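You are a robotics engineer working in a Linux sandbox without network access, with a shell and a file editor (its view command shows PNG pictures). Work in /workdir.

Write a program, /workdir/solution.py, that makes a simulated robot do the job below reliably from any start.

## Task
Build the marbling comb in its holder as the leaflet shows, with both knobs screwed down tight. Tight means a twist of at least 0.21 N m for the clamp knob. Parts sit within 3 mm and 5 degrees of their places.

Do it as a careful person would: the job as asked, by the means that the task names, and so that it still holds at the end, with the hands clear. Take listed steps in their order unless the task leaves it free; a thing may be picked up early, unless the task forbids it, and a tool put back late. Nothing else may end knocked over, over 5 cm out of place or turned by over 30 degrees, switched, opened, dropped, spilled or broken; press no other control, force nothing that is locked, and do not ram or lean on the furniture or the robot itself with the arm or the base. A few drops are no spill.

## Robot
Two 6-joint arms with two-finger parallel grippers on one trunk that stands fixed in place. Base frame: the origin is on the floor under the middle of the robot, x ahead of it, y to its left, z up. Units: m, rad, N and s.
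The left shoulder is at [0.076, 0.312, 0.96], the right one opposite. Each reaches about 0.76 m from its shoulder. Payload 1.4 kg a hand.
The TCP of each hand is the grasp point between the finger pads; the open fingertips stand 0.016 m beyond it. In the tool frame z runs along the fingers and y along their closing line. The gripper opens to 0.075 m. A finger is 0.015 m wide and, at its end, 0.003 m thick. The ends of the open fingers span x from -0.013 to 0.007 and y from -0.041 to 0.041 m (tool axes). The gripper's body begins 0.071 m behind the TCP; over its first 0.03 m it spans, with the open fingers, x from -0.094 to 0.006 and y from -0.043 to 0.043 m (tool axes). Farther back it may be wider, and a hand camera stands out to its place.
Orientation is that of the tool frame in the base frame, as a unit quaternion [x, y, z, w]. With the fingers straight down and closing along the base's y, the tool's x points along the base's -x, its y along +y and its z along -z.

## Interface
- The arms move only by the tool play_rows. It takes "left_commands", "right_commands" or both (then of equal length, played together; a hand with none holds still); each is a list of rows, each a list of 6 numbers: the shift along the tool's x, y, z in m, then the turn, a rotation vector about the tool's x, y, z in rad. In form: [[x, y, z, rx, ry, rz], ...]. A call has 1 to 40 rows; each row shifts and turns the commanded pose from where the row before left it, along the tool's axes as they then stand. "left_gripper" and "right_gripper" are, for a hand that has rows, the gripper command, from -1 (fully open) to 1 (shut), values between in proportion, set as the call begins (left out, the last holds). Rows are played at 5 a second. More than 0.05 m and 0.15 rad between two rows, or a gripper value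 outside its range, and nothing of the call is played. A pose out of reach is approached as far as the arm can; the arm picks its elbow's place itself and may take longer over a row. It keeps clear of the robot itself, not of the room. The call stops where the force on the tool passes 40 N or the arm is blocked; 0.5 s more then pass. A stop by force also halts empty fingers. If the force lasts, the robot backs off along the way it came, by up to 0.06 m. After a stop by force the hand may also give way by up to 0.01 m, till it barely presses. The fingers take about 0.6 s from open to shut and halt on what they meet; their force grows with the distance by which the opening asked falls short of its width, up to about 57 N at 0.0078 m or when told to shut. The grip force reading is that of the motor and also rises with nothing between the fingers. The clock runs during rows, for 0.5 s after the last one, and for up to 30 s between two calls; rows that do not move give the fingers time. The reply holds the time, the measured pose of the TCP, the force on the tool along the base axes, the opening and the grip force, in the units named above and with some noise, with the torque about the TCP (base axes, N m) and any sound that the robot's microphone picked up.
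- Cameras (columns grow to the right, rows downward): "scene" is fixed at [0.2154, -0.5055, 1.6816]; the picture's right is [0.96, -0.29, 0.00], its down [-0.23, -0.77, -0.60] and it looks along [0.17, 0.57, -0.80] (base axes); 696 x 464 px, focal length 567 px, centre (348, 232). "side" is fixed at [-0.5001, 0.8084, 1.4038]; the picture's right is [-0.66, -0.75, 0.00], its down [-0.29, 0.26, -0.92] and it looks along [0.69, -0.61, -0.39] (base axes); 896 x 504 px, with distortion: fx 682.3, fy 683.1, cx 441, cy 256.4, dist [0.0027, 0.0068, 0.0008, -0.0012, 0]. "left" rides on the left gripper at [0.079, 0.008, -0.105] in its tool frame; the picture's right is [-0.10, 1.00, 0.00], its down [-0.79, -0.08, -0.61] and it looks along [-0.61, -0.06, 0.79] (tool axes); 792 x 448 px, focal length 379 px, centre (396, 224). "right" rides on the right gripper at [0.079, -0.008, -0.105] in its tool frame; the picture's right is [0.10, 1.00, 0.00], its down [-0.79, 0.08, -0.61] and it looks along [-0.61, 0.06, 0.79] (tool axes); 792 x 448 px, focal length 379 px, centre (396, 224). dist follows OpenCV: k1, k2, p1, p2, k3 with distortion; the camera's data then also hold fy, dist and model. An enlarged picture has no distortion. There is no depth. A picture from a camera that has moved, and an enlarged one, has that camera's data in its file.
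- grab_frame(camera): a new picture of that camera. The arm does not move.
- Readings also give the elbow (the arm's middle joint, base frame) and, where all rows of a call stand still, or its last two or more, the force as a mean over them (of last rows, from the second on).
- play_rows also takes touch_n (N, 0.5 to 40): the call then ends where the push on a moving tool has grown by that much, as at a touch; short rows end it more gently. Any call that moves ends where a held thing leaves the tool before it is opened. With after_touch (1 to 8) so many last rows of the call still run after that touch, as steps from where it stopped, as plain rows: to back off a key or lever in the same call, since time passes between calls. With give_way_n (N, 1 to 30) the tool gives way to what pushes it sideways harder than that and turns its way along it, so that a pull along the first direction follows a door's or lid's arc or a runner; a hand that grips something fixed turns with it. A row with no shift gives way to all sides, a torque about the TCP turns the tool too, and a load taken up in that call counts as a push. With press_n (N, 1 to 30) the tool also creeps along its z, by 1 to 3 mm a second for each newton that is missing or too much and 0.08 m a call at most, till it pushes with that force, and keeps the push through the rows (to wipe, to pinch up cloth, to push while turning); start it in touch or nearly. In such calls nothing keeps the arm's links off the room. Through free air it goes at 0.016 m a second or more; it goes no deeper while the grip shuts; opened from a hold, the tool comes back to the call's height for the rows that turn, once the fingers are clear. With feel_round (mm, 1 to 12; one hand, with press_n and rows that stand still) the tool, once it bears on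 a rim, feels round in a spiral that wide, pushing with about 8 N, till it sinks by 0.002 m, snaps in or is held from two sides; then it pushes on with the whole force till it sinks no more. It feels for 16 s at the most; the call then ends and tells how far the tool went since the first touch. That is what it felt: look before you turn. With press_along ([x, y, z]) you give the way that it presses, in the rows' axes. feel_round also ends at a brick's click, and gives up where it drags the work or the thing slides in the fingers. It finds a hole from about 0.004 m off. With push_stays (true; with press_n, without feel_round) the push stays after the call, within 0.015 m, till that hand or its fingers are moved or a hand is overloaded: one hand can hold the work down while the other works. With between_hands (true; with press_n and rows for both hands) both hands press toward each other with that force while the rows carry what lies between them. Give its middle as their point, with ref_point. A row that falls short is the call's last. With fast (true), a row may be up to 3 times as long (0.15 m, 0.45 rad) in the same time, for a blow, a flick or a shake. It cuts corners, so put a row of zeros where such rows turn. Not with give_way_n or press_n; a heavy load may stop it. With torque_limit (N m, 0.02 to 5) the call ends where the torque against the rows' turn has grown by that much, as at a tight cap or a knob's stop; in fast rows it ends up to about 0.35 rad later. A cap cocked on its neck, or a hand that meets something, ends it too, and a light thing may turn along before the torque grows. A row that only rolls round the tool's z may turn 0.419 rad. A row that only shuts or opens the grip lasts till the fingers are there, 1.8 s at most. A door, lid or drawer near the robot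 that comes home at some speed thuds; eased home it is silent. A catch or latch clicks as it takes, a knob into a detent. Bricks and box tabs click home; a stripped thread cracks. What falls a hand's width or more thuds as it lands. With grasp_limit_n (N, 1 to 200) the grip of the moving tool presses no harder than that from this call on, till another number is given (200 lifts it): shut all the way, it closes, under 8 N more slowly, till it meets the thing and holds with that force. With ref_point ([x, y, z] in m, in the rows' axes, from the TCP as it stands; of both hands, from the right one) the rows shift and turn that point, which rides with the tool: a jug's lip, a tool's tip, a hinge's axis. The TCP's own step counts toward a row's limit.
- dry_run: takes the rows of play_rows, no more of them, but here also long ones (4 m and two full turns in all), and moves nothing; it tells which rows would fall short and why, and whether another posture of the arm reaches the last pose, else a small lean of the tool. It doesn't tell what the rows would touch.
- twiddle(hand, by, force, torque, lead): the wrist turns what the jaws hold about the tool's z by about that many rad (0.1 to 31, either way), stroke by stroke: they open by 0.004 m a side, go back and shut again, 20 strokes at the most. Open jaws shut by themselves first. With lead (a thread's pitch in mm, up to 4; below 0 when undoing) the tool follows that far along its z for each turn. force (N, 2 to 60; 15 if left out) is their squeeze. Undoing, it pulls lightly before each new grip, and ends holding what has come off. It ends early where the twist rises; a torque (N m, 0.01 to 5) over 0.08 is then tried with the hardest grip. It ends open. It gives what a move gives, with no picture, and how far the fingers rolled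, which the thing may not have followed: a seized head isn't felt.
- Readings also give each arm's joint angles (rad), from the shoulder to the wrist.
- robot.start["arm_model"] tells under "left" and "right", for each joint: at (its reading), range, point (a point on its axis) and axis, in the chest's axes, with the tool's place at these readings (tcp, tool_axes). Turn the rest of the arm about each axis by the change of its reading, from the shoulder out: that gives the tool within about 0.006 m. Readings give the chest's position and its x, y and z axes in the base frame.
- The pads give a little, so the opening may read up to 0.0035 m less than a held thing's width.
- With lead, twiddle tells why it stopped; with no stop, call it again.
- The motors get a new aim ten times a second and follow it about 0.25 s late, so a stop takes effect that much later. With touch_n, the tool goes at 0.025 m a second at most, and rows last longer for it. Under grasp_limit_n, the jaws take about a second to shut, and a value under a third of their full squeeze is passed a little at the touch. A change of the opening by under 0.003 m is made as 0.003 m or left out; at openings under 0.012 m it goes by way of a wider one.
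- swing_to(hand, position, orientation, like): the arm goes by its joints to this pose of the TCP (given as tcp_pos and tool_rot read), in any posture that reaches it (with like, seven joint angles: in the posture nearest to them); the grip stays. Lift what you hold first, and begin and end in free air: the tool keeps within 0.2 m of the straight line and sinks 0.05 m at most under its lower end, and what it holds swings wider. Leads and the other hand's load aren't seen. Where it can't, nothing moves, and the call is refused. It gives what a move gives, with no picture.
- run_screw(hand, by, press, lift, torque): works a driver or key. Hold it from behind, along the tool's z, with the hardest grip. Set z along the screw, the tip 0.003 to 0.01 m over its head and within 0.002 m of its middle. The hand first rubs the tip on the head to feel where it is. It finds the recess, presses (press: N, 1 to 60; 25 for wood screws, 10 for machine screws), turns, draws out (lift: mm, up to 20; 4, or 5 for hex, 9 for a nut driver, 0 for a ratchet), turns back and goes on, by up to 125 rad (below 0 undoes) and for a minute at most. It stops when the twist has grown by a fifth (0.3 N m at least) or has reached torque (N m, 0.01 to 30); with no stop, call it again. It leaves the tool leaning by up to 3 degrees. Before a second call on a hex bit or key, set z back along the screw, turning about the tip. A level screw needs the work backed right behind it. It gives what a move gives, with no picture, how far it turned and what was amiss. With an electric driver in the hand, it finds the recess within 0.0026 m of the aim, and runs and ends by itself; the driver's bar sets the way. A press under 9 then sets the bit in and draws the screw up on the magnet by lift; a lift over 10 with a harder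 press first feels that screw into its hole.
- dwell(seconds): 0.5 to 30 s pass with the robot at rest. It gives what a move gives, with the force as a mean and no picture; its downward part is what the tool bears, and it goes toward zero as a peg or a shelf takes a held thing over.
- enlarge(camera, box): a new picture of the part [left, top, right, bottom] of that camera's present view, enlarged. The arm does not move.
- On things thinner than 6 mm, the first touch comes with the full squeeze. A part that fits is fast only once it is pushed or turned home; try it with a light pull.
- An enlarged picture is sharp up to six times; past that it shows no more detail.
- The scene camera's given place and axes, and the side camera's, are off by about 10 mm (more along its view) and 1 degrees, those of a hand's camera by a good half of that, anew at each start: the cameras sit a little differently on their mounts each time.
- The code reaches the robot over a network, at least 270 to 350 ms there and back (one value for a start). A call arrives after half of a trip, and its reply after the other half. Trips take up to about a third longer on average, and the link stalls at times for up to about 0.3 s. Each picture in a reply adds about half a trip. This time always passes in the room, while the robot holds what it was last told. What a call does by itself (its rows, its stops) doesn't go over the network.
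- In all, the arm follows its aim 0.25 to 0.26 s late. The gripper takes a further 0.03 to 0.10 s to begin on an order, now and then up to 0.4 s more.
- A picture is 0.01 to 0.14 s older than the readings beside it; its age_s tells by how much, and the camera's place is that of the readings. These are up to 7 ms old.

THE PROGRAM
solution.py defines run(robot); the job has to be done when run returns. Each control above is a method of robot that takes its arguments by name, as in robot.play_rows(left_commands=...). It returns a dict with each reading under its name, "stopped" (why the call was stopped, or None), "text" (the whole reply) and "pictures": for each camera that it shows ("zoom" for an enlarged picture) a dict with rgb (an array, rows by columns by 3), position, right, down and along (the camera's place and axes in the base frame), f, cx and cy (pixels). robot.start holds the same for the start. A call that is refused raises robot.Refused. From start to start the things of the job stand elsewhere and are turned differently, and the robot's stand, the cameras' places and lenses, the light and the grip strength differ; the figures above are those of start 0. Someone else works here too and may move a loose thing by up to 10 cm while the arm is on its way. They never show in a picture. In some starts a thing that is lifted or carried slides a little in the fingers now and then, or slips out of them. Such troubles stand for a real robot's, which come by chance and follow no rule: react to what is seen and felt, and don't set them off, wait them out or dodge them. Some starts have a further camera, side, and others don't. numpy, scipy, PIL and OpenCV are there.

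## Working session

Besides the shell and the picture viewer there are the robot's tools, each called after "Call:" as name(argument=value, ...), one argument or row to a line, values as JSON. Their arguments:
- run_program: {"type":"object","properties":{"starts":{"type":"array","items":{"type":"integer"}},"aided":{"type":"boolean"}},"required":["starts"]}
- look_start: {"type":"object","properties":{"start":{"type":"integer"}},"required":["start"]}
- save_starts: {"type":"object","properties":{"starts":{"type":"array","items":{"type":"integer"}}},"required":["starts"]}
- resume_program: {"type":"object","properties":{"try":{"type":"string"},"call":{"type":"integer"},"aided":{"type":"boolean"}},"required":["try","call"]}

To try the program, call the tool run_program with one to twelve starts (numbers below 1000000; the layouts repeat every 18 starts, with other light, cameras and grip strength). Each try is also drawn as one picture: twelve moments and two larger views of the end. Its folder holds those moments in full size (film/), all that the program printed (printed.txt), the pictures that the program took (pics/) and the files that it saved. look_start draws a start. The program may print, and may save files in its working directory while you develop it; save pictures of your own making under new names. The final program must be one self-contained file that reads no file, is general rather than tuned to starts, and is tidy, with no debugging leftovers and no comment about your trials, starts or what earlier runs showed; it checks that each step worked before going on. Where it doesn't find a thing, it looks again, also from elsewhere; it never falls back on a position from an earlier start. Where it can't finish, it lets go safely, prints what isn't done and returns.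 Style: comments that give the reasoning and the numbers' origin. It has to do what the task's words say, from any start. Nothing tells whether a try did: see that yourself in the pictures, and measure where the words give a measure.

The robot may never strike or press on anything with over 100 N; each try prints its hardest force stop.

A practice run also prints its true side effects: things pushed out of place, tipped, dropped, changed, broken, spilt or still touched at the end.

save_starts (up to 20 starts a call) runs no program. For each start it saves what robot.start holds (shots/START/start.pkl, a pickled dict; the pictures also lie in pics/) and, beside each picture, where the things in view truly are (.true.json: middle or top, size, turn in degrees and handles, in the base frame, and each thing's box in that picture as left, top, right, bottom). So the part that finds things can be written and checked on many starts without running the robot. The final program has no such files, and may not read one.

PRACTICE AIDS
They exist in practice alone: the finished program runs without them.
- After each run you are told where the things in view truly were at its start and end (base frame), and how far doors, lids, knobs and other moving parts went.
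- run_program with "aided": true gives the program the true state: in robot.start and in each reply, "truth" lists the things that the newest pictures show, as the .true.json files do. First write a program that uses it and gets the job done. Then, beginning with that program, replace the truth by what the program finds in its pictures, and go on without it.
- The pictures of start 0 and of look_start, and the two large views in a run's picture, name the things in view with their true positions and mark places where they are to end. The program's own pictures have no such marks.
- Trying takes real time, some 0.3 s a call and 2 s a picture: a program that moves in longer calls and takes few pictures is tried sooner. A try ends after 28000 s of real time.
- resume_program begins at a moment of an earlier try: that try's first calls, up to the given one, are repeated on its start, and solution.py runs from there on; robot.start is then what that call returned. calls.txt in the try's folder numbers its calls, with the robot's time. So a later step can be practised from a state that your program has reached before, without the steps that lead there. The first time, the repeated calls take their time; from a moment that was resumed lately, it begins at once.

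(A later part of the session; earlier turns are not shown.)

```bash
cd /workdir; wc -l src/*.py; cat dev/dry.py
```

```text
    40 src/05_dev.py
   299 src/10_geometry.py
   263 src/20_vision.py
   100 src/25_parts.py
   331 src/30_arm.py
   308 src/40_bench.py
   319 src/50_handling.py
   141 src/55_raking.py
   404 src/60_building.py
    10 src/90_run.py
  2215 total
"""whole job on a kinematic stand-in, with beliefs taken as true"""
from sv import *
import sol,traceback
def dry(L,first=0,last=99,verbose=False,hook=None):
    b,V=work(L); out=[]; st=dict(clock=0,calls=0,strokes=0,worst=(1,''),lee=(1,''),ctx='',looks=0)
    class Rob:
        def play_rows(s,**k):
            h=[h for h in SIDE if h+'_commands' in k][0]; a=b.arms[h]; rows=np.array(k[h+'_commands']); r=dict(a.reply)
            assert len(rows)<=40 and norm(rows[:,:3]).max()<=.05 and norm(rows[:,3:]).max()<=.15,rows
            T=a.read; P=[]
            for row in rows: T=T@Pose(row[:3],turn(row[3:])); P.append(T)
            P=Pose([p.p for p in P],[p.R for p in P]); q=inverse(h,P); true=forward(h,q+a.offsets)
            if h+'_gripper' in k: r[h+'_opening']=(1-k[h+'_gripper'])*.0375
            who=[f.name for f in traceback.extract_stack() if f.name not in('play','line','swing','shift','play_rows')][-2:]
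            lee=a.leeway(true).min(); st['lee']=min(st['lee'],(round(float(lee),2),who,st['ctx']))
            if 'grasp' not in who:
                gap=b.clearance(a,true,max(r[h+'_opening'],a.width if a.load else 0)).min(); st['worst']=min(st['worst'],(round(float(gap),4),who,st['ctx']))
                if gap<0.001 and verbose: print('GAP',round(gap/MM,1),who,st['ctx'])
            r[h+'_tcp_pos']=T.p; r[h+'_tool_rot']=Rotation.from_matrix(T.R.copy()).as_quat(); r['stopped']=None; r['text']=''
            st['clock']+=.2*len(rows)+.9; st['calls']+=1; r['clock']=st['clock']
            if 'torque_limit' in k:
                st['strokes']+=1
                if st['strokes']%3==0: r['stopped']='torque'
            r[h+'_torque']=[0,0,1.0 if 'tighten' in who and st['strokes'] and st['strokes']%3==0 and len(rows)==4 else 0]
            return r
    for a in b.arms.values():
        a.robot=Rob(); a.read=a.aim=a.command(spot(a.side,0.28,0.43,0.98,10,12)); a.opening=0.0
        a.reply=dict(a.reply,**{a.side+'_opening':0.0})
    def look(a,at=None,width=None): st['clock']+=.6; st['looks']+=1; v=a.foresee(); v.number=0; return v
    def grasp(s,arm,shape,width,squeeze): arm.play([],width-.5*MM,hold=3); arm.width=arm.opening
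    def inspect(s,arm,thing,near=None,opening=0.0,strayed=0.0,high=False):
        if strayed:
            thing.pose=Pose(st['end'],about(2,RANDOM.uniform(-1,1))@thing.pose.R)
        real(s,arm,thing,near,opening,strayed,high)
    def stroke(s,*a,**k):
        r=realstroke(s,*a,**k)
        if r: st['end']=r.end
        return r
    def note(*a):
        if a[0]=='STEP': st['ctx']=f'{a[1]}'
        if verbose and a[0] in('PLAN','STROKE','ROOM','STEP','TROUBLE','face','meeting'): print(*a)
        if a[0]=='PLAN' and (a[3]<.5 or a[-1] is not None): out.append(f'{st["ctx"]}:{a[1][:5]}{a[2][0]}{a[3]}'+('>' if a[-1] is not None else ''))
        if a[0]=='STROKE': out.append(f'~{a[1][0]}{a[2]}')
        if a[0]=='ROOM': out.append(f'T{a[2]}:{a[4]-a[3]}')
        if a[0]=='TROUBLE': out.append(f'!!{st["ctx"]} {a[1]}')
    real,realstroke=Handler.inspect,Fetcher.stroke
    sol.note=note; sol.keep=lambda *a:0; sol.checkpoint=lambda *a:0; Arm.look=look; Builder.grasp=grasp; Builder.inspect=inspect; Builder.stroke=stroke
    sol.locate=lambda views,thing,*a,**k:Fit(thing.pose,1.,100,1.,None); sol.colour_match=lambda v,p,*a,**k:np.ones(p.p.shape[:-1]); sol.anneal=lambda f,s,*a,**k:(np.zeros(len(s)),0)
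    b.survey=lambda:0; b.find_things=lambda v:0
    places=list(PLACES0)
    for shape,at in places[:first]:
        b.loose.remove(b.find(shape)); b.fitted.append(Thing(shape,b.holder.pose@Pose(np.array(at)*MM)))
    sol.PLACES=places[first:last]; t0=time.time()
    if hook: hook(b,st)
    try: left=b.build()
    except Exception: left=traceback.format_exc()[-700:]
    print(L,left or 'ok',f'{st["clock"]:.0f}s {st["calls"]}c {st["looks"]}v cpu{time.time()-t0:.0f}',' '.join(out),'GAP',st['worst'],'LEE',st['lee'],flush=True)
    return b
PLACES0=list(PLACES)
if __name__=='__main__':
    import os
    sol.print=lambda *a:0
    for L in map(int,sys.argv[1:]): dry(L,int(os.environ.get('F',0)),int(os.environ.get('T',99)),bool(os.environ.get('VV')))
```

```bash
cd /workdir; cat src/05_dev.py src/10_geometry.py src/30_arm.py
```

```text
import pickle as _pickle, time as _time, os as _os  # DEV
import numpy as _np  # DEV
_np.set_printoptions(precision=4, suppress=True, linewidth=200)  # DEV
_LOG = None  # DEV
_VIEWS = []  # DEV
_ONLINE = [False]  # DEV
def note(*a):  # DEV
    global _LOG  # DEV
    if not _ONLINE[0]: return print(*a) if _os.environ.get('V') else None  # DEV
    _LOG = _LOG or open('log.txt', 'w')  # DEV
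    print(*a, file=_LOG, flush=True)  # DEV
def keep_view(v, mount):  # DEV
    _VIEWS.append(dict(side=v.side, angles=v.angles, opening=v.opening, p=v.pose.p, R=v.pose.R, white=v.white, mount=(mount.p, mount.R)))  # DEV
    v.number = len(_VIEWS) - 1; note('view', v.number)  # DEV
    if _ONLINE[0]: _pickle.dump(_VIEWS, open('views.pkl', 'wb'))  # DEV
def dump_views(name, views, **more):  # DEV
    _pickle.dump(dict(views=[dict(side=v.side, p=v.pose.p, R=v.pose.R, f=v.f, c=v.centre, white=v.white, covered=_np.packbits(v.covered), rgb=v.rgb) for v in views], **more), open(name, 'wb'))  # DEV
UNITS = _np.r_[[1e-3] * 3, [_np.pi / 180] * 3]  # DEV
_KEPT = []  # DEV
def keep(view, *things):  # DEV
    _KEPT.append((view.number, [(t.shape.name, t.pose.p, t.pose.R) for t in things]))  # DEV
    if _ONLINE[0]: _pickle.dump(_KEPT, open('kept.pkl', 'wb'))  # DEV
class Counting:  # DEV
    def __init__(s, robot): s.robot, s.start, s.Refused, s.calls = robot, robot.start, robot.Refused, 0  # DEV
    def __getattr__(s, name):  # DEV
        def call(**k):  # DEV
            s.calls += 1; s.last = getattr(s.robot, name)(**k); return s.last  # DEV
        return call  # DEV
def checkpoint(b, name):  # DEV
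    P = lambda T: (_np.array(T.p), _np.array(T.R)); T = lambda t: t and (t.shape.name, P(t.pose))  # DEV
    calls = getattr(b.arms['left'].robot, 'calls', 0); note('CHECKPOINT', name, calls)  # DEV
    arms = {h: dict(offsets=a.offsets, white=a.white, width=a.width, picture_shift=a.picture_shift, mount=P(a.mount), aim=P(a.aim), load=T(a.load), lens={k: v for k, v in a.lens.items() if k != 'rgb'}) for h, a in b.arms.items()}  # DEV
    if _ONLINE[0]: _pickle.dump(dict(calls=calls, arms=arms, holder=P(b.holder.pose), loose=list(map(T, b.loose)), fitted=list(map(T, b.fitted)), leaflet=T(b.leaflet), at_work=[a.side for a in b.at_work]), open(f'state_{name}.pkl', 'wb'))  # DEV
def restore(kind, robot, d):  # DEV
    S = {x.name: x for x in list(globals().values()) if isinstance(x, Shape)}; T = lambda t: t and Thing(S[t[0]], Pose(*t[1]))  # DEV
    robot.start = dict(robot.dwell(seconds=0.5), pictures={h: dict(a['lens'], rgb=_np.full((448, 792, 3), 128, _np.uint8)) for h, a in d['arms'].items()})  # DEV
    b = kind(robot); robot.calls += d['calls']  # DEV
    for h, a in d['arms'].items(): vars(b.arms[h]).update(a, mount=Pose(*a['mount']), aim=Pose(*a['aim']), load=T(a['load']), lens=robot.start['pictures'][h])  # DEV
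    b.calibration.holder, b.loose, b.fitted, b.leaflet, b.at_work = Pose(*d['holder']), list(map(T, d['loose'])), list(map(T, d['fitted'])), T(d['leaflet']), {b.arms[h] for h in d['at_work']}  # DEV
    return b  # DEV
import collections
import contextlib
import functools
import itertools

import cv2
import numpy as np
from scipy.ndimage import map_coordinates
from scipy.spatial import cKDTree
from scipy.spatial.transform import Rotation

MM = 1e-3
DEG = np.pi / 180
UP = np.array([0.0, 0.0, 1.0])
SIDE = {"left": 1, "right": -1}


class Trouble(Exception):
    """A step did not work; the caller looks again and tries anew."""


# ---------------------------------------------------------------- geometry

def unit(v):
    v = np.asarray(v, float)
    return v / np.maximum(np.linalg.norm(v, axis=-1, keepdims=True), 1e-12)


def norm(v):
    return np.linalg.norm(v, axis=-1)


def turn(vector):
    """Rotation matrices of rotation vectors."""
    vector = np.asarray(vector, float)
    matrices = Rotation.from_rotvec(vector.reshape(-1, 3)).as_matrix()
    return matrices.reshape(vector.shape + (3,))


def turn_vector(matrix):
    return Rotation.from_matrix(matrix.reshape(-1, 3, 3)).as_rotvec().reshape(matrix.shape[:-1])


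def about(axis, angle):
    """Rotation matrices about the x (0), y (1) or z (2) axis."""
    return turn(np.multiply.outer(angle, np.eye(3)[axis]))


def wrap(angle, period=2 * np.pi):
    return (angle + period / 2) % period - period / 2


def bearing(v):
    return np.arctan2(v[..., 1], v[..., 0])


def grid(*axes):
    return np.stack(np.meshgrid(*axes, indexing="ij"), -1).reshape(-1, len(axes))


class Pose:
    """A rigid placement, or a stack of them; `@` applies it to a pose or to points."""

    def __init__(self, p=(0, 0, 0), R=np.eye(3)):
        p, R = np.asarray(p, float), np.asarray(R, float)
        stack = np.broadcast_shapes(p.shape[:-1], R.shape[:-2])
        self.p, self.R = np.broadcast_to(p, stack + (3,)), np.broadcast_to(R, stack + (3, 3))

    def __matmul__(self, other):
        if isinstance(other, Pose):
            return Pose(self.p + (self.R @ other.p[..., None])[..., 0], self.R @ other.R)
        points = np.asarray(other, float)
        if points.ndim == 1:
            return self.p + self.R @ points
        return points @ np.swapaxes(self.R, -1, -2) + self.p[..., None, :]

    def __add__(self, shift):
        return Pose(self.p + shift, self.R)

    def __getitem__(self, index):
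        return Pose(self.p[index], self.R[index])

    @property
    def inv(self):
        back = np.swapaxes(self.R, -1, -2)
        return Pose(-(back @ self.p[..., None])[..., 0], back)

    @property
    def yaw(self):
        return bearing(self.R[..., 0])

    def turned(self, vector, centre):
        """This pose swung by a rotation vector round a fixed point."""
        R = turn(vector)
        return Pose(centre + (R @ (self.p - centre)[..., None])[..., 0], R @ self.R)

    def minus(self, other):
        """Shift and rotation vector that lead from the other pose to this one."""
        return np.concatenate([self.p - other.p, turn_vector(self.R @ np.swapaxes(other.R, -1, -2))], -1)


def level(p, yaw=0.0):
    return Pose(p, about(2, yaw))


def hand_turn(heading, tilt):
    """Tool axes with a level closing line and the fingers tilted from straight down toward `heading`."""
    return about(2, heading) @ about(1, np.pi - np.asarray(tilt))


def jacobian(function, x):
    here = function(x)
    return np.column_stack([(function(x + 1e-6 * e) - here) / 1e-6 for e in np.eye(len(x))])


def gauss_newton(residuals, x, steps=4):
    """Least squares on residuals given in standard deviations (those beyond 3 count ever less).

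    Returns the solution and its covariance.
    """
    x = np.array(x, float)
    for _ in range(steps):
        r = residuals(x)
        J = jacobian(residuals, x)
        weighted = J.T / np.hypot(1, r / 3)
        x -= np.linalg.solve(weighted @ J, weighted @ r)
    return x, np.linalg.inv(weighted @ J)


RANDOM = np.random.default_rng(0)


def anneal(score, spread, count=3000, rounds=7):
    """The best-scoring vector within +-spread, by random search in shrinking steps."""
    spread = np.asarray(spread, float)
    x = RANDOM.uniform(-1, 1, (4 * count, len(spread))) * spread
    for k in range(rounds):
        best = x[np.argsort(-score(x))[:60]]
        x = best[RANDOM.integers(60, size=count)] + RANDOM.normal(size=(count, len(spread))) * spread * 0.2 * 0.6 ** k
        x[:60] = best
    scores = score(x)
    return x[scores.argmax()], scores.max()


# ---------------------------------------------------------------- solids
# A solid gives the edges that a camera at `eye` sees (points and tangents), tells which
# points it hides, and how far points are from it.

def line_points(a, b, step):
    n = int(np.clip(round(norm(b - a) / step), 2, 60))  # long edges must not outvote the short ones
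    return a + (np.arange(n)[:, None] + 0.5) / n * (b - a), np.tile(unit(b - a), (n, 1))


def spaced(a, b, step=5 * MM):
    return np.linspace(a, b, int(np.linalg.norm(b - a) / step) + 2)


def arc_points(centre, radius, first, last, step):
    n = max(4, int(round((last - first) * radius / step)))
    a = first + (last - first) * (np.arange(n) + 0.5) / n
    return centre + radius * np.c_[np.cos(a), np.sin(a), 0 * a], np.c_[-np.sin(a), np.cos(a), 0 * a]


def polygon(radius, corners, centre=(0, 0)):
    """A regular polygon whose flats are `radius` from its middle, one of them facing +x."""
    a = 2 * np.pi * (np.arange(corners) + 0.5) / corners
    return np.c_[np.cos(a), np.sin(a)] * radius / np.cos(np.pi / corners) + centre


class Prism:
    """An upright prism on a convex, counter-clockwise polygon."""

    def __init__(self, corners, foot, top, step=6 * MM):
        self.corners, self.foot, self.top, self.step = np.array(corners, float), foot, top, step
        sides = unit(np.roll(self.corners, -1, 0) - self.corners)
        outward = np.c_[sides[:, 1], -sides[:, 0], np.zeros(len(sides))]
        self.normals = np.vstack([outward, UP, -UP])
        self.offsets = np.r_[(outward[:, :2] * self.corners).sum(1), top, -foot]

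    def edges(self, eye):
        facing, n, found = self.normals @ eye > self.offsets, len(self.corners), []
        for i in range(n):
            a, b = self.corners[i], self.corners[(i + 1) % n]
            for other, start, end in ((n, np.r_[a, self.top], np.r_[b, self.top]),
                                      (n + 1, np.r_[a, self.foot], np.r_[b, self.foot]),
                                      ((i - 1) % n, np.r_[a, self.foot], np.r_[a, self.top])):
                if facing[i] or facing[other]:
                    found.append(line_points(start, end, self.step))
        return found

    def hides(self, eye, points, margin):
        room, speed = self.offsets + margin - points @ self.normals.T, (eye - points) @ self.normals.T
        t = room / np.where(np.abs(speed) < 1e-12, 1e-12, speed)
        return np.where(speed < 0, t, 0).max(1).clip(0) < np.where(speed >= 0, t, 1).min(1).clip(None, 1)

    def distance(self, points):
        beyond = points @ self.normals.T - self.offsets
        side, end = beyond[..., :-2].max(-1), beyond[..., -2:].max(-1)
        return np.where((side > 0) & (end > 0), np.hypot(side, end), np.maximum(side, end))

    def skin(self):
        """Points on the sides and top, 5 mm apart at most: too close for a fingertip to pass between."""
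        ring = np.vstack([spaced(a, b) for a, b in zip(self.corners, np.roll(self.corners, -1, 0))])
        top = grid(*map(spaced, self.corners.min(0), self.corners.max(0)), [self.top])
        sides = [np.c_[ring, np.full(len(ring), z)] for z in spaced(self.foot, self.top)]
        return np.vstack(sides + [top[self.distance(top) < 1e-6]])


def box(xs, ys, zs, step=6):
    """A box from its extents in mm."""
    (x0, x1), (y0, y1), (z0, z1) = (np.sort(v) * MM for v in (xs, ys, zs))
    return Prism([(x0, y0), (x1, y0), (x1, y1), (x0, y1)], z0, z1, step * MM)


class Rod(Prism):
    """An upright cylinder, or a cone with two radii (foot, top); sizes in mm."""

    def __init__(self, radii, zs, centre=(0, 0), rims=(True, True), step=1.0):
        self.radii, self.rims = np.broadcast_to(radii, 2) * MM, rims
        self.centre = np.r_[centre, 0] * MM
        outline = polygon(0.97 * self.radii.min(), 12, self.centre[:2])
        super().__init__(outline, zs[0] * MM, zs[1] * MM, step * MM)

    def edges(self, eye):
        v, found = eye - self.centre, []
        slope = (self.radii[1] - self.radii[0]) / (self.top - self.foot)
        cosine = (self.radii[0] + slope * (v[2] - self.foot)) / np.hypot(v[0], v[1])
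        facing, half = bearing(v), np.arccos(np.clip(cosine, -1, 1))
        ends = self.centre + self.foot * UP, self.centre + self.top * UP
        if abs(cosine) < 1:
            for a in (facing - half, facing + half):
                out = np.array([np.cos(a), np.sin(a), 0])
                found.append(line_points(ends[0] + self.radii[0] * out, ends[1] + self.radii[1] * out, self.step))
        for end, radius, whole, drawn in zip(ends, self.radii, (v[2] < self.foot, v[2] > self.top), self.rims):
            seen = np.pi if whole else half
            if drawn and seen > 0:
                found.append(arc_points(end, radius, facing - seen, facing + seen, self.step))
        return found


class Mark:
    """Something that shows edges but has no body."""

    def hides(self, eye, points, margin):
        return np.zeros(len(points), bool)

    def distance(self, points):
        return np.ones(points.shape[:-1])

    def skin(self):
        return np.zeros((0, 3))


class Hole(Mark):
    """The rim of a hole in a top face; sizes in mm."""

    def __init__(self, centre, radius):
        self.centre, self.radius = np.array(centre) * MM, radius * MM

    def edges(self, eye):
        return [arc_points(self.centre, self.radius, 0, 2 * np.pi, 0.8 * MM)] if eye[2] > self.centre[2] else []


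class Wire(Mark):
    """A line through given points that shows as an edge from wherever it is looked at."""

    def __init__(self, points, step):
        self.points, self.step = points, step

    def edges(self, eye):
        return [line_points(a, b, self.step) for a, b in zip(self.points, self.points[1:])]


class Shape:
    """Solids that make up one kind of thing, and patches (colour, points) that help to find it."""

    def __init__(self, name, solids, patches=()):
        self.name, self.solids, self.patches = name, solids, patches
        skin = np.vstack([solid.skin() for solid in solids])
        self.skin = skin[np.unique((skin / (1.5 * MM)).round(), axis=0, return_index=True)[1]]


class Thing:
    """A shape at a pose."""

    def __init__(self, shape, pose):
        self.shape, self.pose = shape, pose

    def at(self, pose):
        return Thing(self.shape, pose)

    def hides(self, eye, points, margin=0.7 * MM):
        back = self.pose.inv
        eye, points = back @ eye, back @ points
        return np.any([solid.hides(eye, points, margin) for solid in self.shape.solids], 0)

    def distance(self, points):
        points = self.pose.inv @ points
        return np.min([solid.distance(points) for solid in self.shape.solids], 0)

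# ---------------------------------------------------------------- the arms
# Link sizes and joint ranges are those of robot.start["arm_model"]. The six angles used here are:
# bearing, lean of the upper arm, bend of the elbow, bend of the wrist, side swing and roll.

UPPER_ARM, FOREARM, WRIST_LINK = 0.264, 0.25224, 0.074
WRIST_TO_TCP = np.array([0.044, 0, 0.1663])
JOINT_LOW = np.array([-2.0, -1.5, 0.46, -1.27, -1.48, -2.02])  # the elbow is kept off its stretched, singular end
JOINT_HIGH = np.array([2.0, 2.0, 2.3, 1.74, 1.48, 2.02])  # and from folding the hand into the arm's own base


def arm_base(side):
    return np.array([0.06, 0.3 * SIDE[side], 0.96])


def forward(side, q):
    """The tool's pose at joint angles q."""
    leans = np.cumsum(q[..., 1:4], -1)
    out, up = (trig(leans) @ [UPPER_ARM, FOREARM, WRIST_LINK] for trig in (np.sin, np.cos))
< truncated lines 359-400 >
...FINGER_SLICES]
    corners.append([(-94, 0, -90), (9, 0, -90), (9, 30, -90)])
    pieces = [on_finger(np.array(a + b), s, opening) for s in (-1, 1) for a, b in zip(corners, corners[1:])]
    pieces.append(grid([8], (-60, 60), (-57, -90)) * MM)
    cover = np.zeros(view.covered.shape, np.uint8)
    for piece in pieces:
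        pixels = view.project(view.pose @ mount.inv @ piece).clip(-9000, 9000)
        cv2.fillConvexPoly(cover, cv2.convexHull(pixels.round().astype(np.int32)), 1)
    return cv2.dilate(cover, np.ones((5, 5), np.uint8)) > 0


def hand_distance(points, opening, camera):
    """No more than the distance of points (tool frame) from the hand, whose sizes are in mm here."""
    x, y, z = np.moveaxis(points / MM, -1, 0)
    y = np.abs(y)
    far, near, thick = (np.interp(-z, -FINGER_SLICES[:, 0], FINGER_SLICES[:, k]) for k in (1, 2, 3))
    out = y - opening / 2 / MM
    parts = [(0.8 * (far - x), x - near, -out, 0.92 * (out - thick), z - 15.5, -71 - z),  # the fingers
             (-94 - x, x - 9, y - 45, z + 68, -101 - z),  # their drive
             (np.hypot(x + 44, y) - 35, z + 101, -260 - z),  # the wrist
             (-x, x - 80, y - 18, z + 100, -140 - z),  # the camera's bracket
             (norm(points - camera) / MM - CAMERA_RADIUS,)]
    return functools.reduce(np.minimum, (functools.reduce(np.maximum, part) for part in parts)) * MM


def hand_corners(openings):
    """For each opening, the points of the hand, camera aside, that can be its lowest."""
    slices = np.array([(x, s * y, z, s) for z, far, near, thick in FINGER_SLICES for x in (far, near) for y in (0, thick) for s in (-1, 1)])
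    corners = np.vstack([slices, grid((-94, 9), (-45, 45), (-68, -101), [0])])
    return corners[:, :3] * MM + np.multiply.outer(openings / 2, np.outer(corners[:, 3], [0, 1, 0]))


# A hand as the other hand has to reckon with it: fingers, drive, wrist and camera.
HAND = Shape("hand", [box((-45, 9), (-40, 40), (-35, 16)), box((-94, 9), (-48, 48), (-101, -35)),
                      box((-82, -6), (-38, 38), (-260, -101)), box((9, 108), (-32, 32), (-140, -85))])
HAND.skin = HAND.skin[::5]


class Arm:
    """One arm. Poses are true poses in the base frame: the joints' offsets are put in and taken out here."""

    def __init__(self, robot, side):
        self.robot, self.side, self.base = robot, side, arm_base(side)
        self.offsets, self.mount, self.white = np.zeros(6), nominal_mount(side), None
        self.load, self.width = None, 0.0  # the thing held, in the tool frame, and the opening that it gave
        self.lens = robot.start["pictures"][side]
        self.take(robot.start)
        self.aim = self.read  # the pose last commanded, as the motors would read it
        # The place given with a picture is about a millimetre off the motors' readings, by a steady shift.
        self.picture_shift = (View(self.lens).pose @ nominal_mount(side).inv).p - self.read.p

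    def take(self, reply):
        self.reply = reply
        self.read = Pose(reply[self.side + "_tcp_pos"], Rotation.from_quat(reply[self.side + "_tool_rot"]).as_matrix())
        self.opening = reply[self.side + "_opening"]
        self.force = np.array(reply.get(self.side + "_mean force", reply[self.side + "_ft_force"]))
        self.torque = np.array(reply[self.side + "_torque"])

    @property
    def pose(self):
        return forward(self.side, inverse(self.side, self.read) + self.offsets)

    def held(self, pose=None):
        """The thing in the hand, where it is now or would be with the tool at a pose."""
        return self.load.at((pose or self.pose) @ self.load.pose)

    def check_load(self):
        if self.load and self.opening < max(self.width - 4 * MM, self.width / 2):
            name, self.load = self.load.shape.name, None
            raise Trouble(f"a {name} has slipped out of the fingers")

    def joints(self, pose):
        return inverse(self.side, pose) - self.offsets

    def leeway(self, pose):
        """How far, in rad, the nearest joint stays from its limit at a pose (negative: out of reach)."""
        q = self.joints(pose)
        return np.minimum(q - JOINT_LOW, JOINT_HIGH - q).min(-1)

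    def play(self, aims, opening=None, hold=0, **options):
        """Plays one row for each aim; returns why it stopped early, if it did."""
        aims = list(aims)
        aims += [aims[-1] if aims else self.aim] * hold
        if opening is not None:
            options[self.side + "_gripper"] = float(np.clip(1 - opening / 0.0375, -1, 1))
        for first in range(0, len(aims), 40):
            rows = []
            for aim in aims[first:first + 40]:
                step, self.aim = self.aim.inv @ aim, aim
                rows.append(np.r_[step.p, turn_vector(step.R)].tolist())
            self.take(self.robot.play_rows(**{self.side + "_commands": rows}, **options))
            lag = self.aim.minus(self.read)
            note("play", self.side, self.reply["clock"], len(rows), self.pose.p, (lag[:3] / MM).round(1), (lag[3:] / DEG).round(1), self.force, self.torque, self.opening, self.reply[self.side + "_grip_force"], self.reply["stopped"] or "", *[l for l in self.reply["text"].splitlines() if "sound" in l.lower() or "hear" in l.lower()])  # DEV
            if self.reply["stopped"] or norm(lag[:3]) > 0.02:
                note("STOP", self.reply["text"][:600])  # DEV
                self.aim = self.read  # the robot has dropped its old aim
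                return self.reply["stopped"] or "fell short"
        return None

    def swing(self, *poses, pace=1.0, **options):
        """Goes through poses on straight lines in joint space, which stay within the joints' ranges."""
        q, aims = inverse(self.side, self.aim), []
        for pose in poses:
            goal = self.joints(pose)
            fine = forward(self.side, np.linspace(q, goal, 21))
            steps = np.abs(fine[1:].minus(fine[:-1]))
            rows = 20 * max(norm(steps[:, :3]).max() / 0.046, norm(steps[:, 3:]).max() / 0.14) / pace
            aims += list(forward(self.side, np.linspace(q, goal, int(rows) + 2)[1:]))
            q = goal
        return self.play(aims, **options)

    def command(self, pose):
        """What the motors read when the tool is truly at a pose."""
        return forward(self.side, self.joints(pose))

    def line(self, aim, pace=1.0, **options):
        """Moves the aim on a straight line."""
        start, change = self.aim, aim.minus(self.aim)
        rows = int(max(norm(change[:3]) / 0.046, norm(change[3:]) / 0.14) / pace) + 1
        steps = np.linspace(0, 1, rows + 1)[1:, None] * change
        return self.play(start.turned(steps[:, 3:], start.p) + steps[:, :3], **options)

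    def shift(self, change, **options):
        """Moves the tool by a vector, keeping the strain with which the soft joints now follow their aim."""
        return self.line(self.aim_for(self.pose + change), **options)

    def rise(self, height, **options):
        """Lifts the tool by a height, or as far as the arm reaches."""
        for step in np.linspace(height, 0, 5, endpoint=False):
            if self.leeway(self.pose + step * UP) > min(0, self.leeway(self.pose)) - 0.1:
                return self.shift(step * UP, **options)
        return None

    def aim_for(self, pose):
        """The aim that takes the tool to a pose if each joint trails its aim as it does now."""
        trail = inverse(self.side, self.aim) - inverse(self.side, self.read)
        return forward(self.side, self.joints(pose) + trail)

    def settle(self, goal, point=(0, 0, 0), within=(0.6 * MM, 1.2 * MM), tries=6, **options):
        """Corrects the aim till a point of the tool is where the goal pose has it, `within` (level, in height)."""
        for attempt in range(tries + 1):
            error = self.pose @ point - goal @ point
            note("settle", (error / MM).round(1), (self.pose.minus(goal)[3:] / DEG).round(1))  # DEV
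            if norm(error[:2]) < within[0] and abs(error[2]) < within[1]:
                return True
            aim = self.aim_for(goal)
            blocked = norm(self.force) > 12 or (norm(aim.p - self.read.p) > 14 * MM and attempt > 0)  # beyond the joints' friction
            if attempt == tries or blocked or self.line(aim, hold=2, **options):
                return False

    def foresee(self, opening=None):
        """A view that only tells where points would show in a picture taken now."""
        view = View(self.lens, self.pose @ self.mount, self.white)
        view.covered = finger_cover(view, self.mount, self.opening if opening is None else opening)
        return view

    def look(self, at=None, width=None):
        """A picture from the hand's camera; enlarged to `width` metres round the point `at`, if given."""
        if at is None:
            picture = self.robot.grab_frame(camera=self.side)["pictures"][self.side]
        else:
            whole = self.foresee()
            half = np.array([1, 0.565]) * np.clip(whole.f * width / 2 / norm(at - whole.pose.p), 66, 390)
            middle = np.clip(whole.project(at), half, whole.size - half)
            box_ = np.r_[middle - half, middle + half].tolist()
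            picture = self.robot.enlarge(camera=self.side, box=box_)["pictures"]["zoom"]
        view = View(picture, white=None if at is None else self.white)
        read = view.pose @ nominal_mount(self.side).inv + -self.picture_shift
        note("look", self.side, (read.minus(self.read)[:3] / MM).round(2), (read.minus(self.read)[3:] / DEG).round(2))  # DEV
        self.read = read  # the arm creeps on for a second after a move, and this reading is the newer one
        view.side, view.angles, view.opening = self.side, inverse(self.side, read), self.opening
        self.place(view)
        keep_view(view, self.mount)  # DEV
        return view

    def place(self, view):
        """Gives a view its camera's pose by the present calibration."""
        view.pose = forward(self.side, view.angles + self.offsets) @ self.mount
        view.covered = finger_cover(view, self.mount, view.opening)

    def find_mount(self, views):
        """Finds where the camera truly sits from the open fingers' outline, dark against what lies behind."""
        wires = [Wire(on_finger(FINGER_OUTLINE, s, self.opening)[::s], 1.5 * MM) for s in (-1, 1)]
        fingers = Thing(Shape("fingers", wires), Pose())
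        for view in views:
            view.pose, view.covered = nominal_mount(self.side), np.zeros_like(view.covered)
        points, tangents = (v[::3] for v in outline(views[0], fingers))
        along = unit(views[0].project(points + 1e-4 * tangents) - views[0].project(points))
        outward = 3 * np.c_[along[:, 1], -along[:, 0]]

        def contrast(shifts):
            pixels = views[0].project(points + shifts[:, None])
            steps = [view.sample("tint", pixels + outward) - view.sample("tint", pixels - outward) for view in views]
            return np.clip(np.array(steps)[..., 2], -0.3, 0.3).mean((0, 2))

        shift, _ = anneal(contrast, [15 * MM] * 3, 1000)
        fit = track(views, fingers.at(Pose(shift)), [5 * MM] * 3 + [0.2 * DEG] * 3, (4, 3, 2))
        if fit.share > 0.85:
            self.mount = fit.pose.inv @ nominal_mount(self.side)
        for view in views:
            self.place(view)
        note("mount", self.side, fit.share, (self.mount.minus(nominal_mount(self.side)) / [MM, MM, MM, DEG, DEG, DEG]).round(2))  # DEV
        return fit.share > 0.85


class Calibration:
    """The holder's pose and both arms' offsets, fitted to all pictures of the holder so far.

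    The motors' readings are degrees off, but by offsets that stay put: with them the tool is known to
    under a millimetre. The unknowns are the holder (x, y, z, yaw) and, for each arm, six joint offsets
    and a small shift of the camera and turn round the TCP, of which the fingers' outline tells little.
    """

    USUAL = np.r_[0.6, 0, 0.811, 0, np.zeros(24)]
    SPREAD = np.r_[0.045, 0.045, 0.004, 0.04, np.tile([0.03, 0.012, 0.012, 0.05, 0.04, 0.04] + [0.0002] * 3 + [0.005] * 3, 2)]
    NOISE = np.diag([0.6 * MM] * 3 + [0.12 * DEG] * 3) ** 2  # what the joints' play leaves unexplained

    def __init__(self, arms):
        self.arms, self.x, self.covariance = arms, self.USUAL.copy(), np.diag(self.SPREAD ** 2)
        self.mounts, self.sightings = {}, {side: [] for side in arms}
        self.holder = level(self.x[:3])

    def unknowns(self, side, x):
        own = x[4:16] if side == "left" else x[16:]
        return own[:6], self.mounts[side].turned(own[9:], np.zeros(3)) + own[6:9]

    def add(self, view, fit):
        """Takes in one sighting of the holder, tracked round the camera's place."""
        whiten = np.linalg.cholesky(np.linalg.inv(4 * np.linalg.inv(fit.information) + self.NOISE)).T
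        camera, sightings = fit.pose.inv @ view.pose, self.sightings[view.side]
        sightings.append((view.angles, camera.p, camera.R, whiten))
        del sightings[8:-30]  # the first, widely spread ones and the latest
        stacks = {side: [np.array(v) for v in zip(*seen)] for side, seen in self.sightings.items() if seen}

        def residuals(x):
            parts = [(x - self.USUAL) / self.SPREAD]
            for side, (angles, p, R, whiten) in stacks.items():
                offsets, mount = self.unknowns(side, x)
                error = (level(x[:3], x[3]) @ Pose(p, R)).minus(forward(side, angles + offsets) @ mount)
                parts.append((whiten @ error[..., None]).ravel())
            return np.concatenate(parts)

        self.x, self.covariance = gauss_newton(residuals, self.x, 4 if len(sightings) < 6 else 1)
        self.holder = level(self.x[:3], self.x[3])
        for side in stacks:
            self.arms[side].offsets, self.arms[side].mount = self.unknowns(side, self.x)

    def doubt(self, view):
        """A root of the covariance with which the holder's pose round this view's camera is foreseen."""
        self.mounts.setdefault(view.side, self.arms[view.side].mount)

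        def camera(x):
            offsets, mount = self.unknowns(view.side, x)
            seen = self.holder @ level(x[:3], x[3]).inv @ forward(view.side, view.angles + offsets) @ mount
            return seen.minus(view.pose)

        J = jacobian(camera, self.x)
        return np.linalg.cholesky(J @ self.covariance @ J.T + 4 * self.NOISE)

    def sight(self, view, tries=4):
        """Finds the empty holder in a view from an arm that is not yet well known, and learns from it."""
        for _ in range(tries):
            if self.sightings[view.side] and len(outline(view, Thing(HOLDER, self.holder))[0]) < 250:
                break
            fit = locate([view], Thing(HOLDER, self.holder), self.doubt(view), pivot=view.pose.p, tries=0)
            note("sight", view.side, 0, round(fit.share, 2), fit.count)  # DEV
            if fit.share > 0.86 and fit.count > 250:
                self.add(view, fit)
                return True
        return False
```

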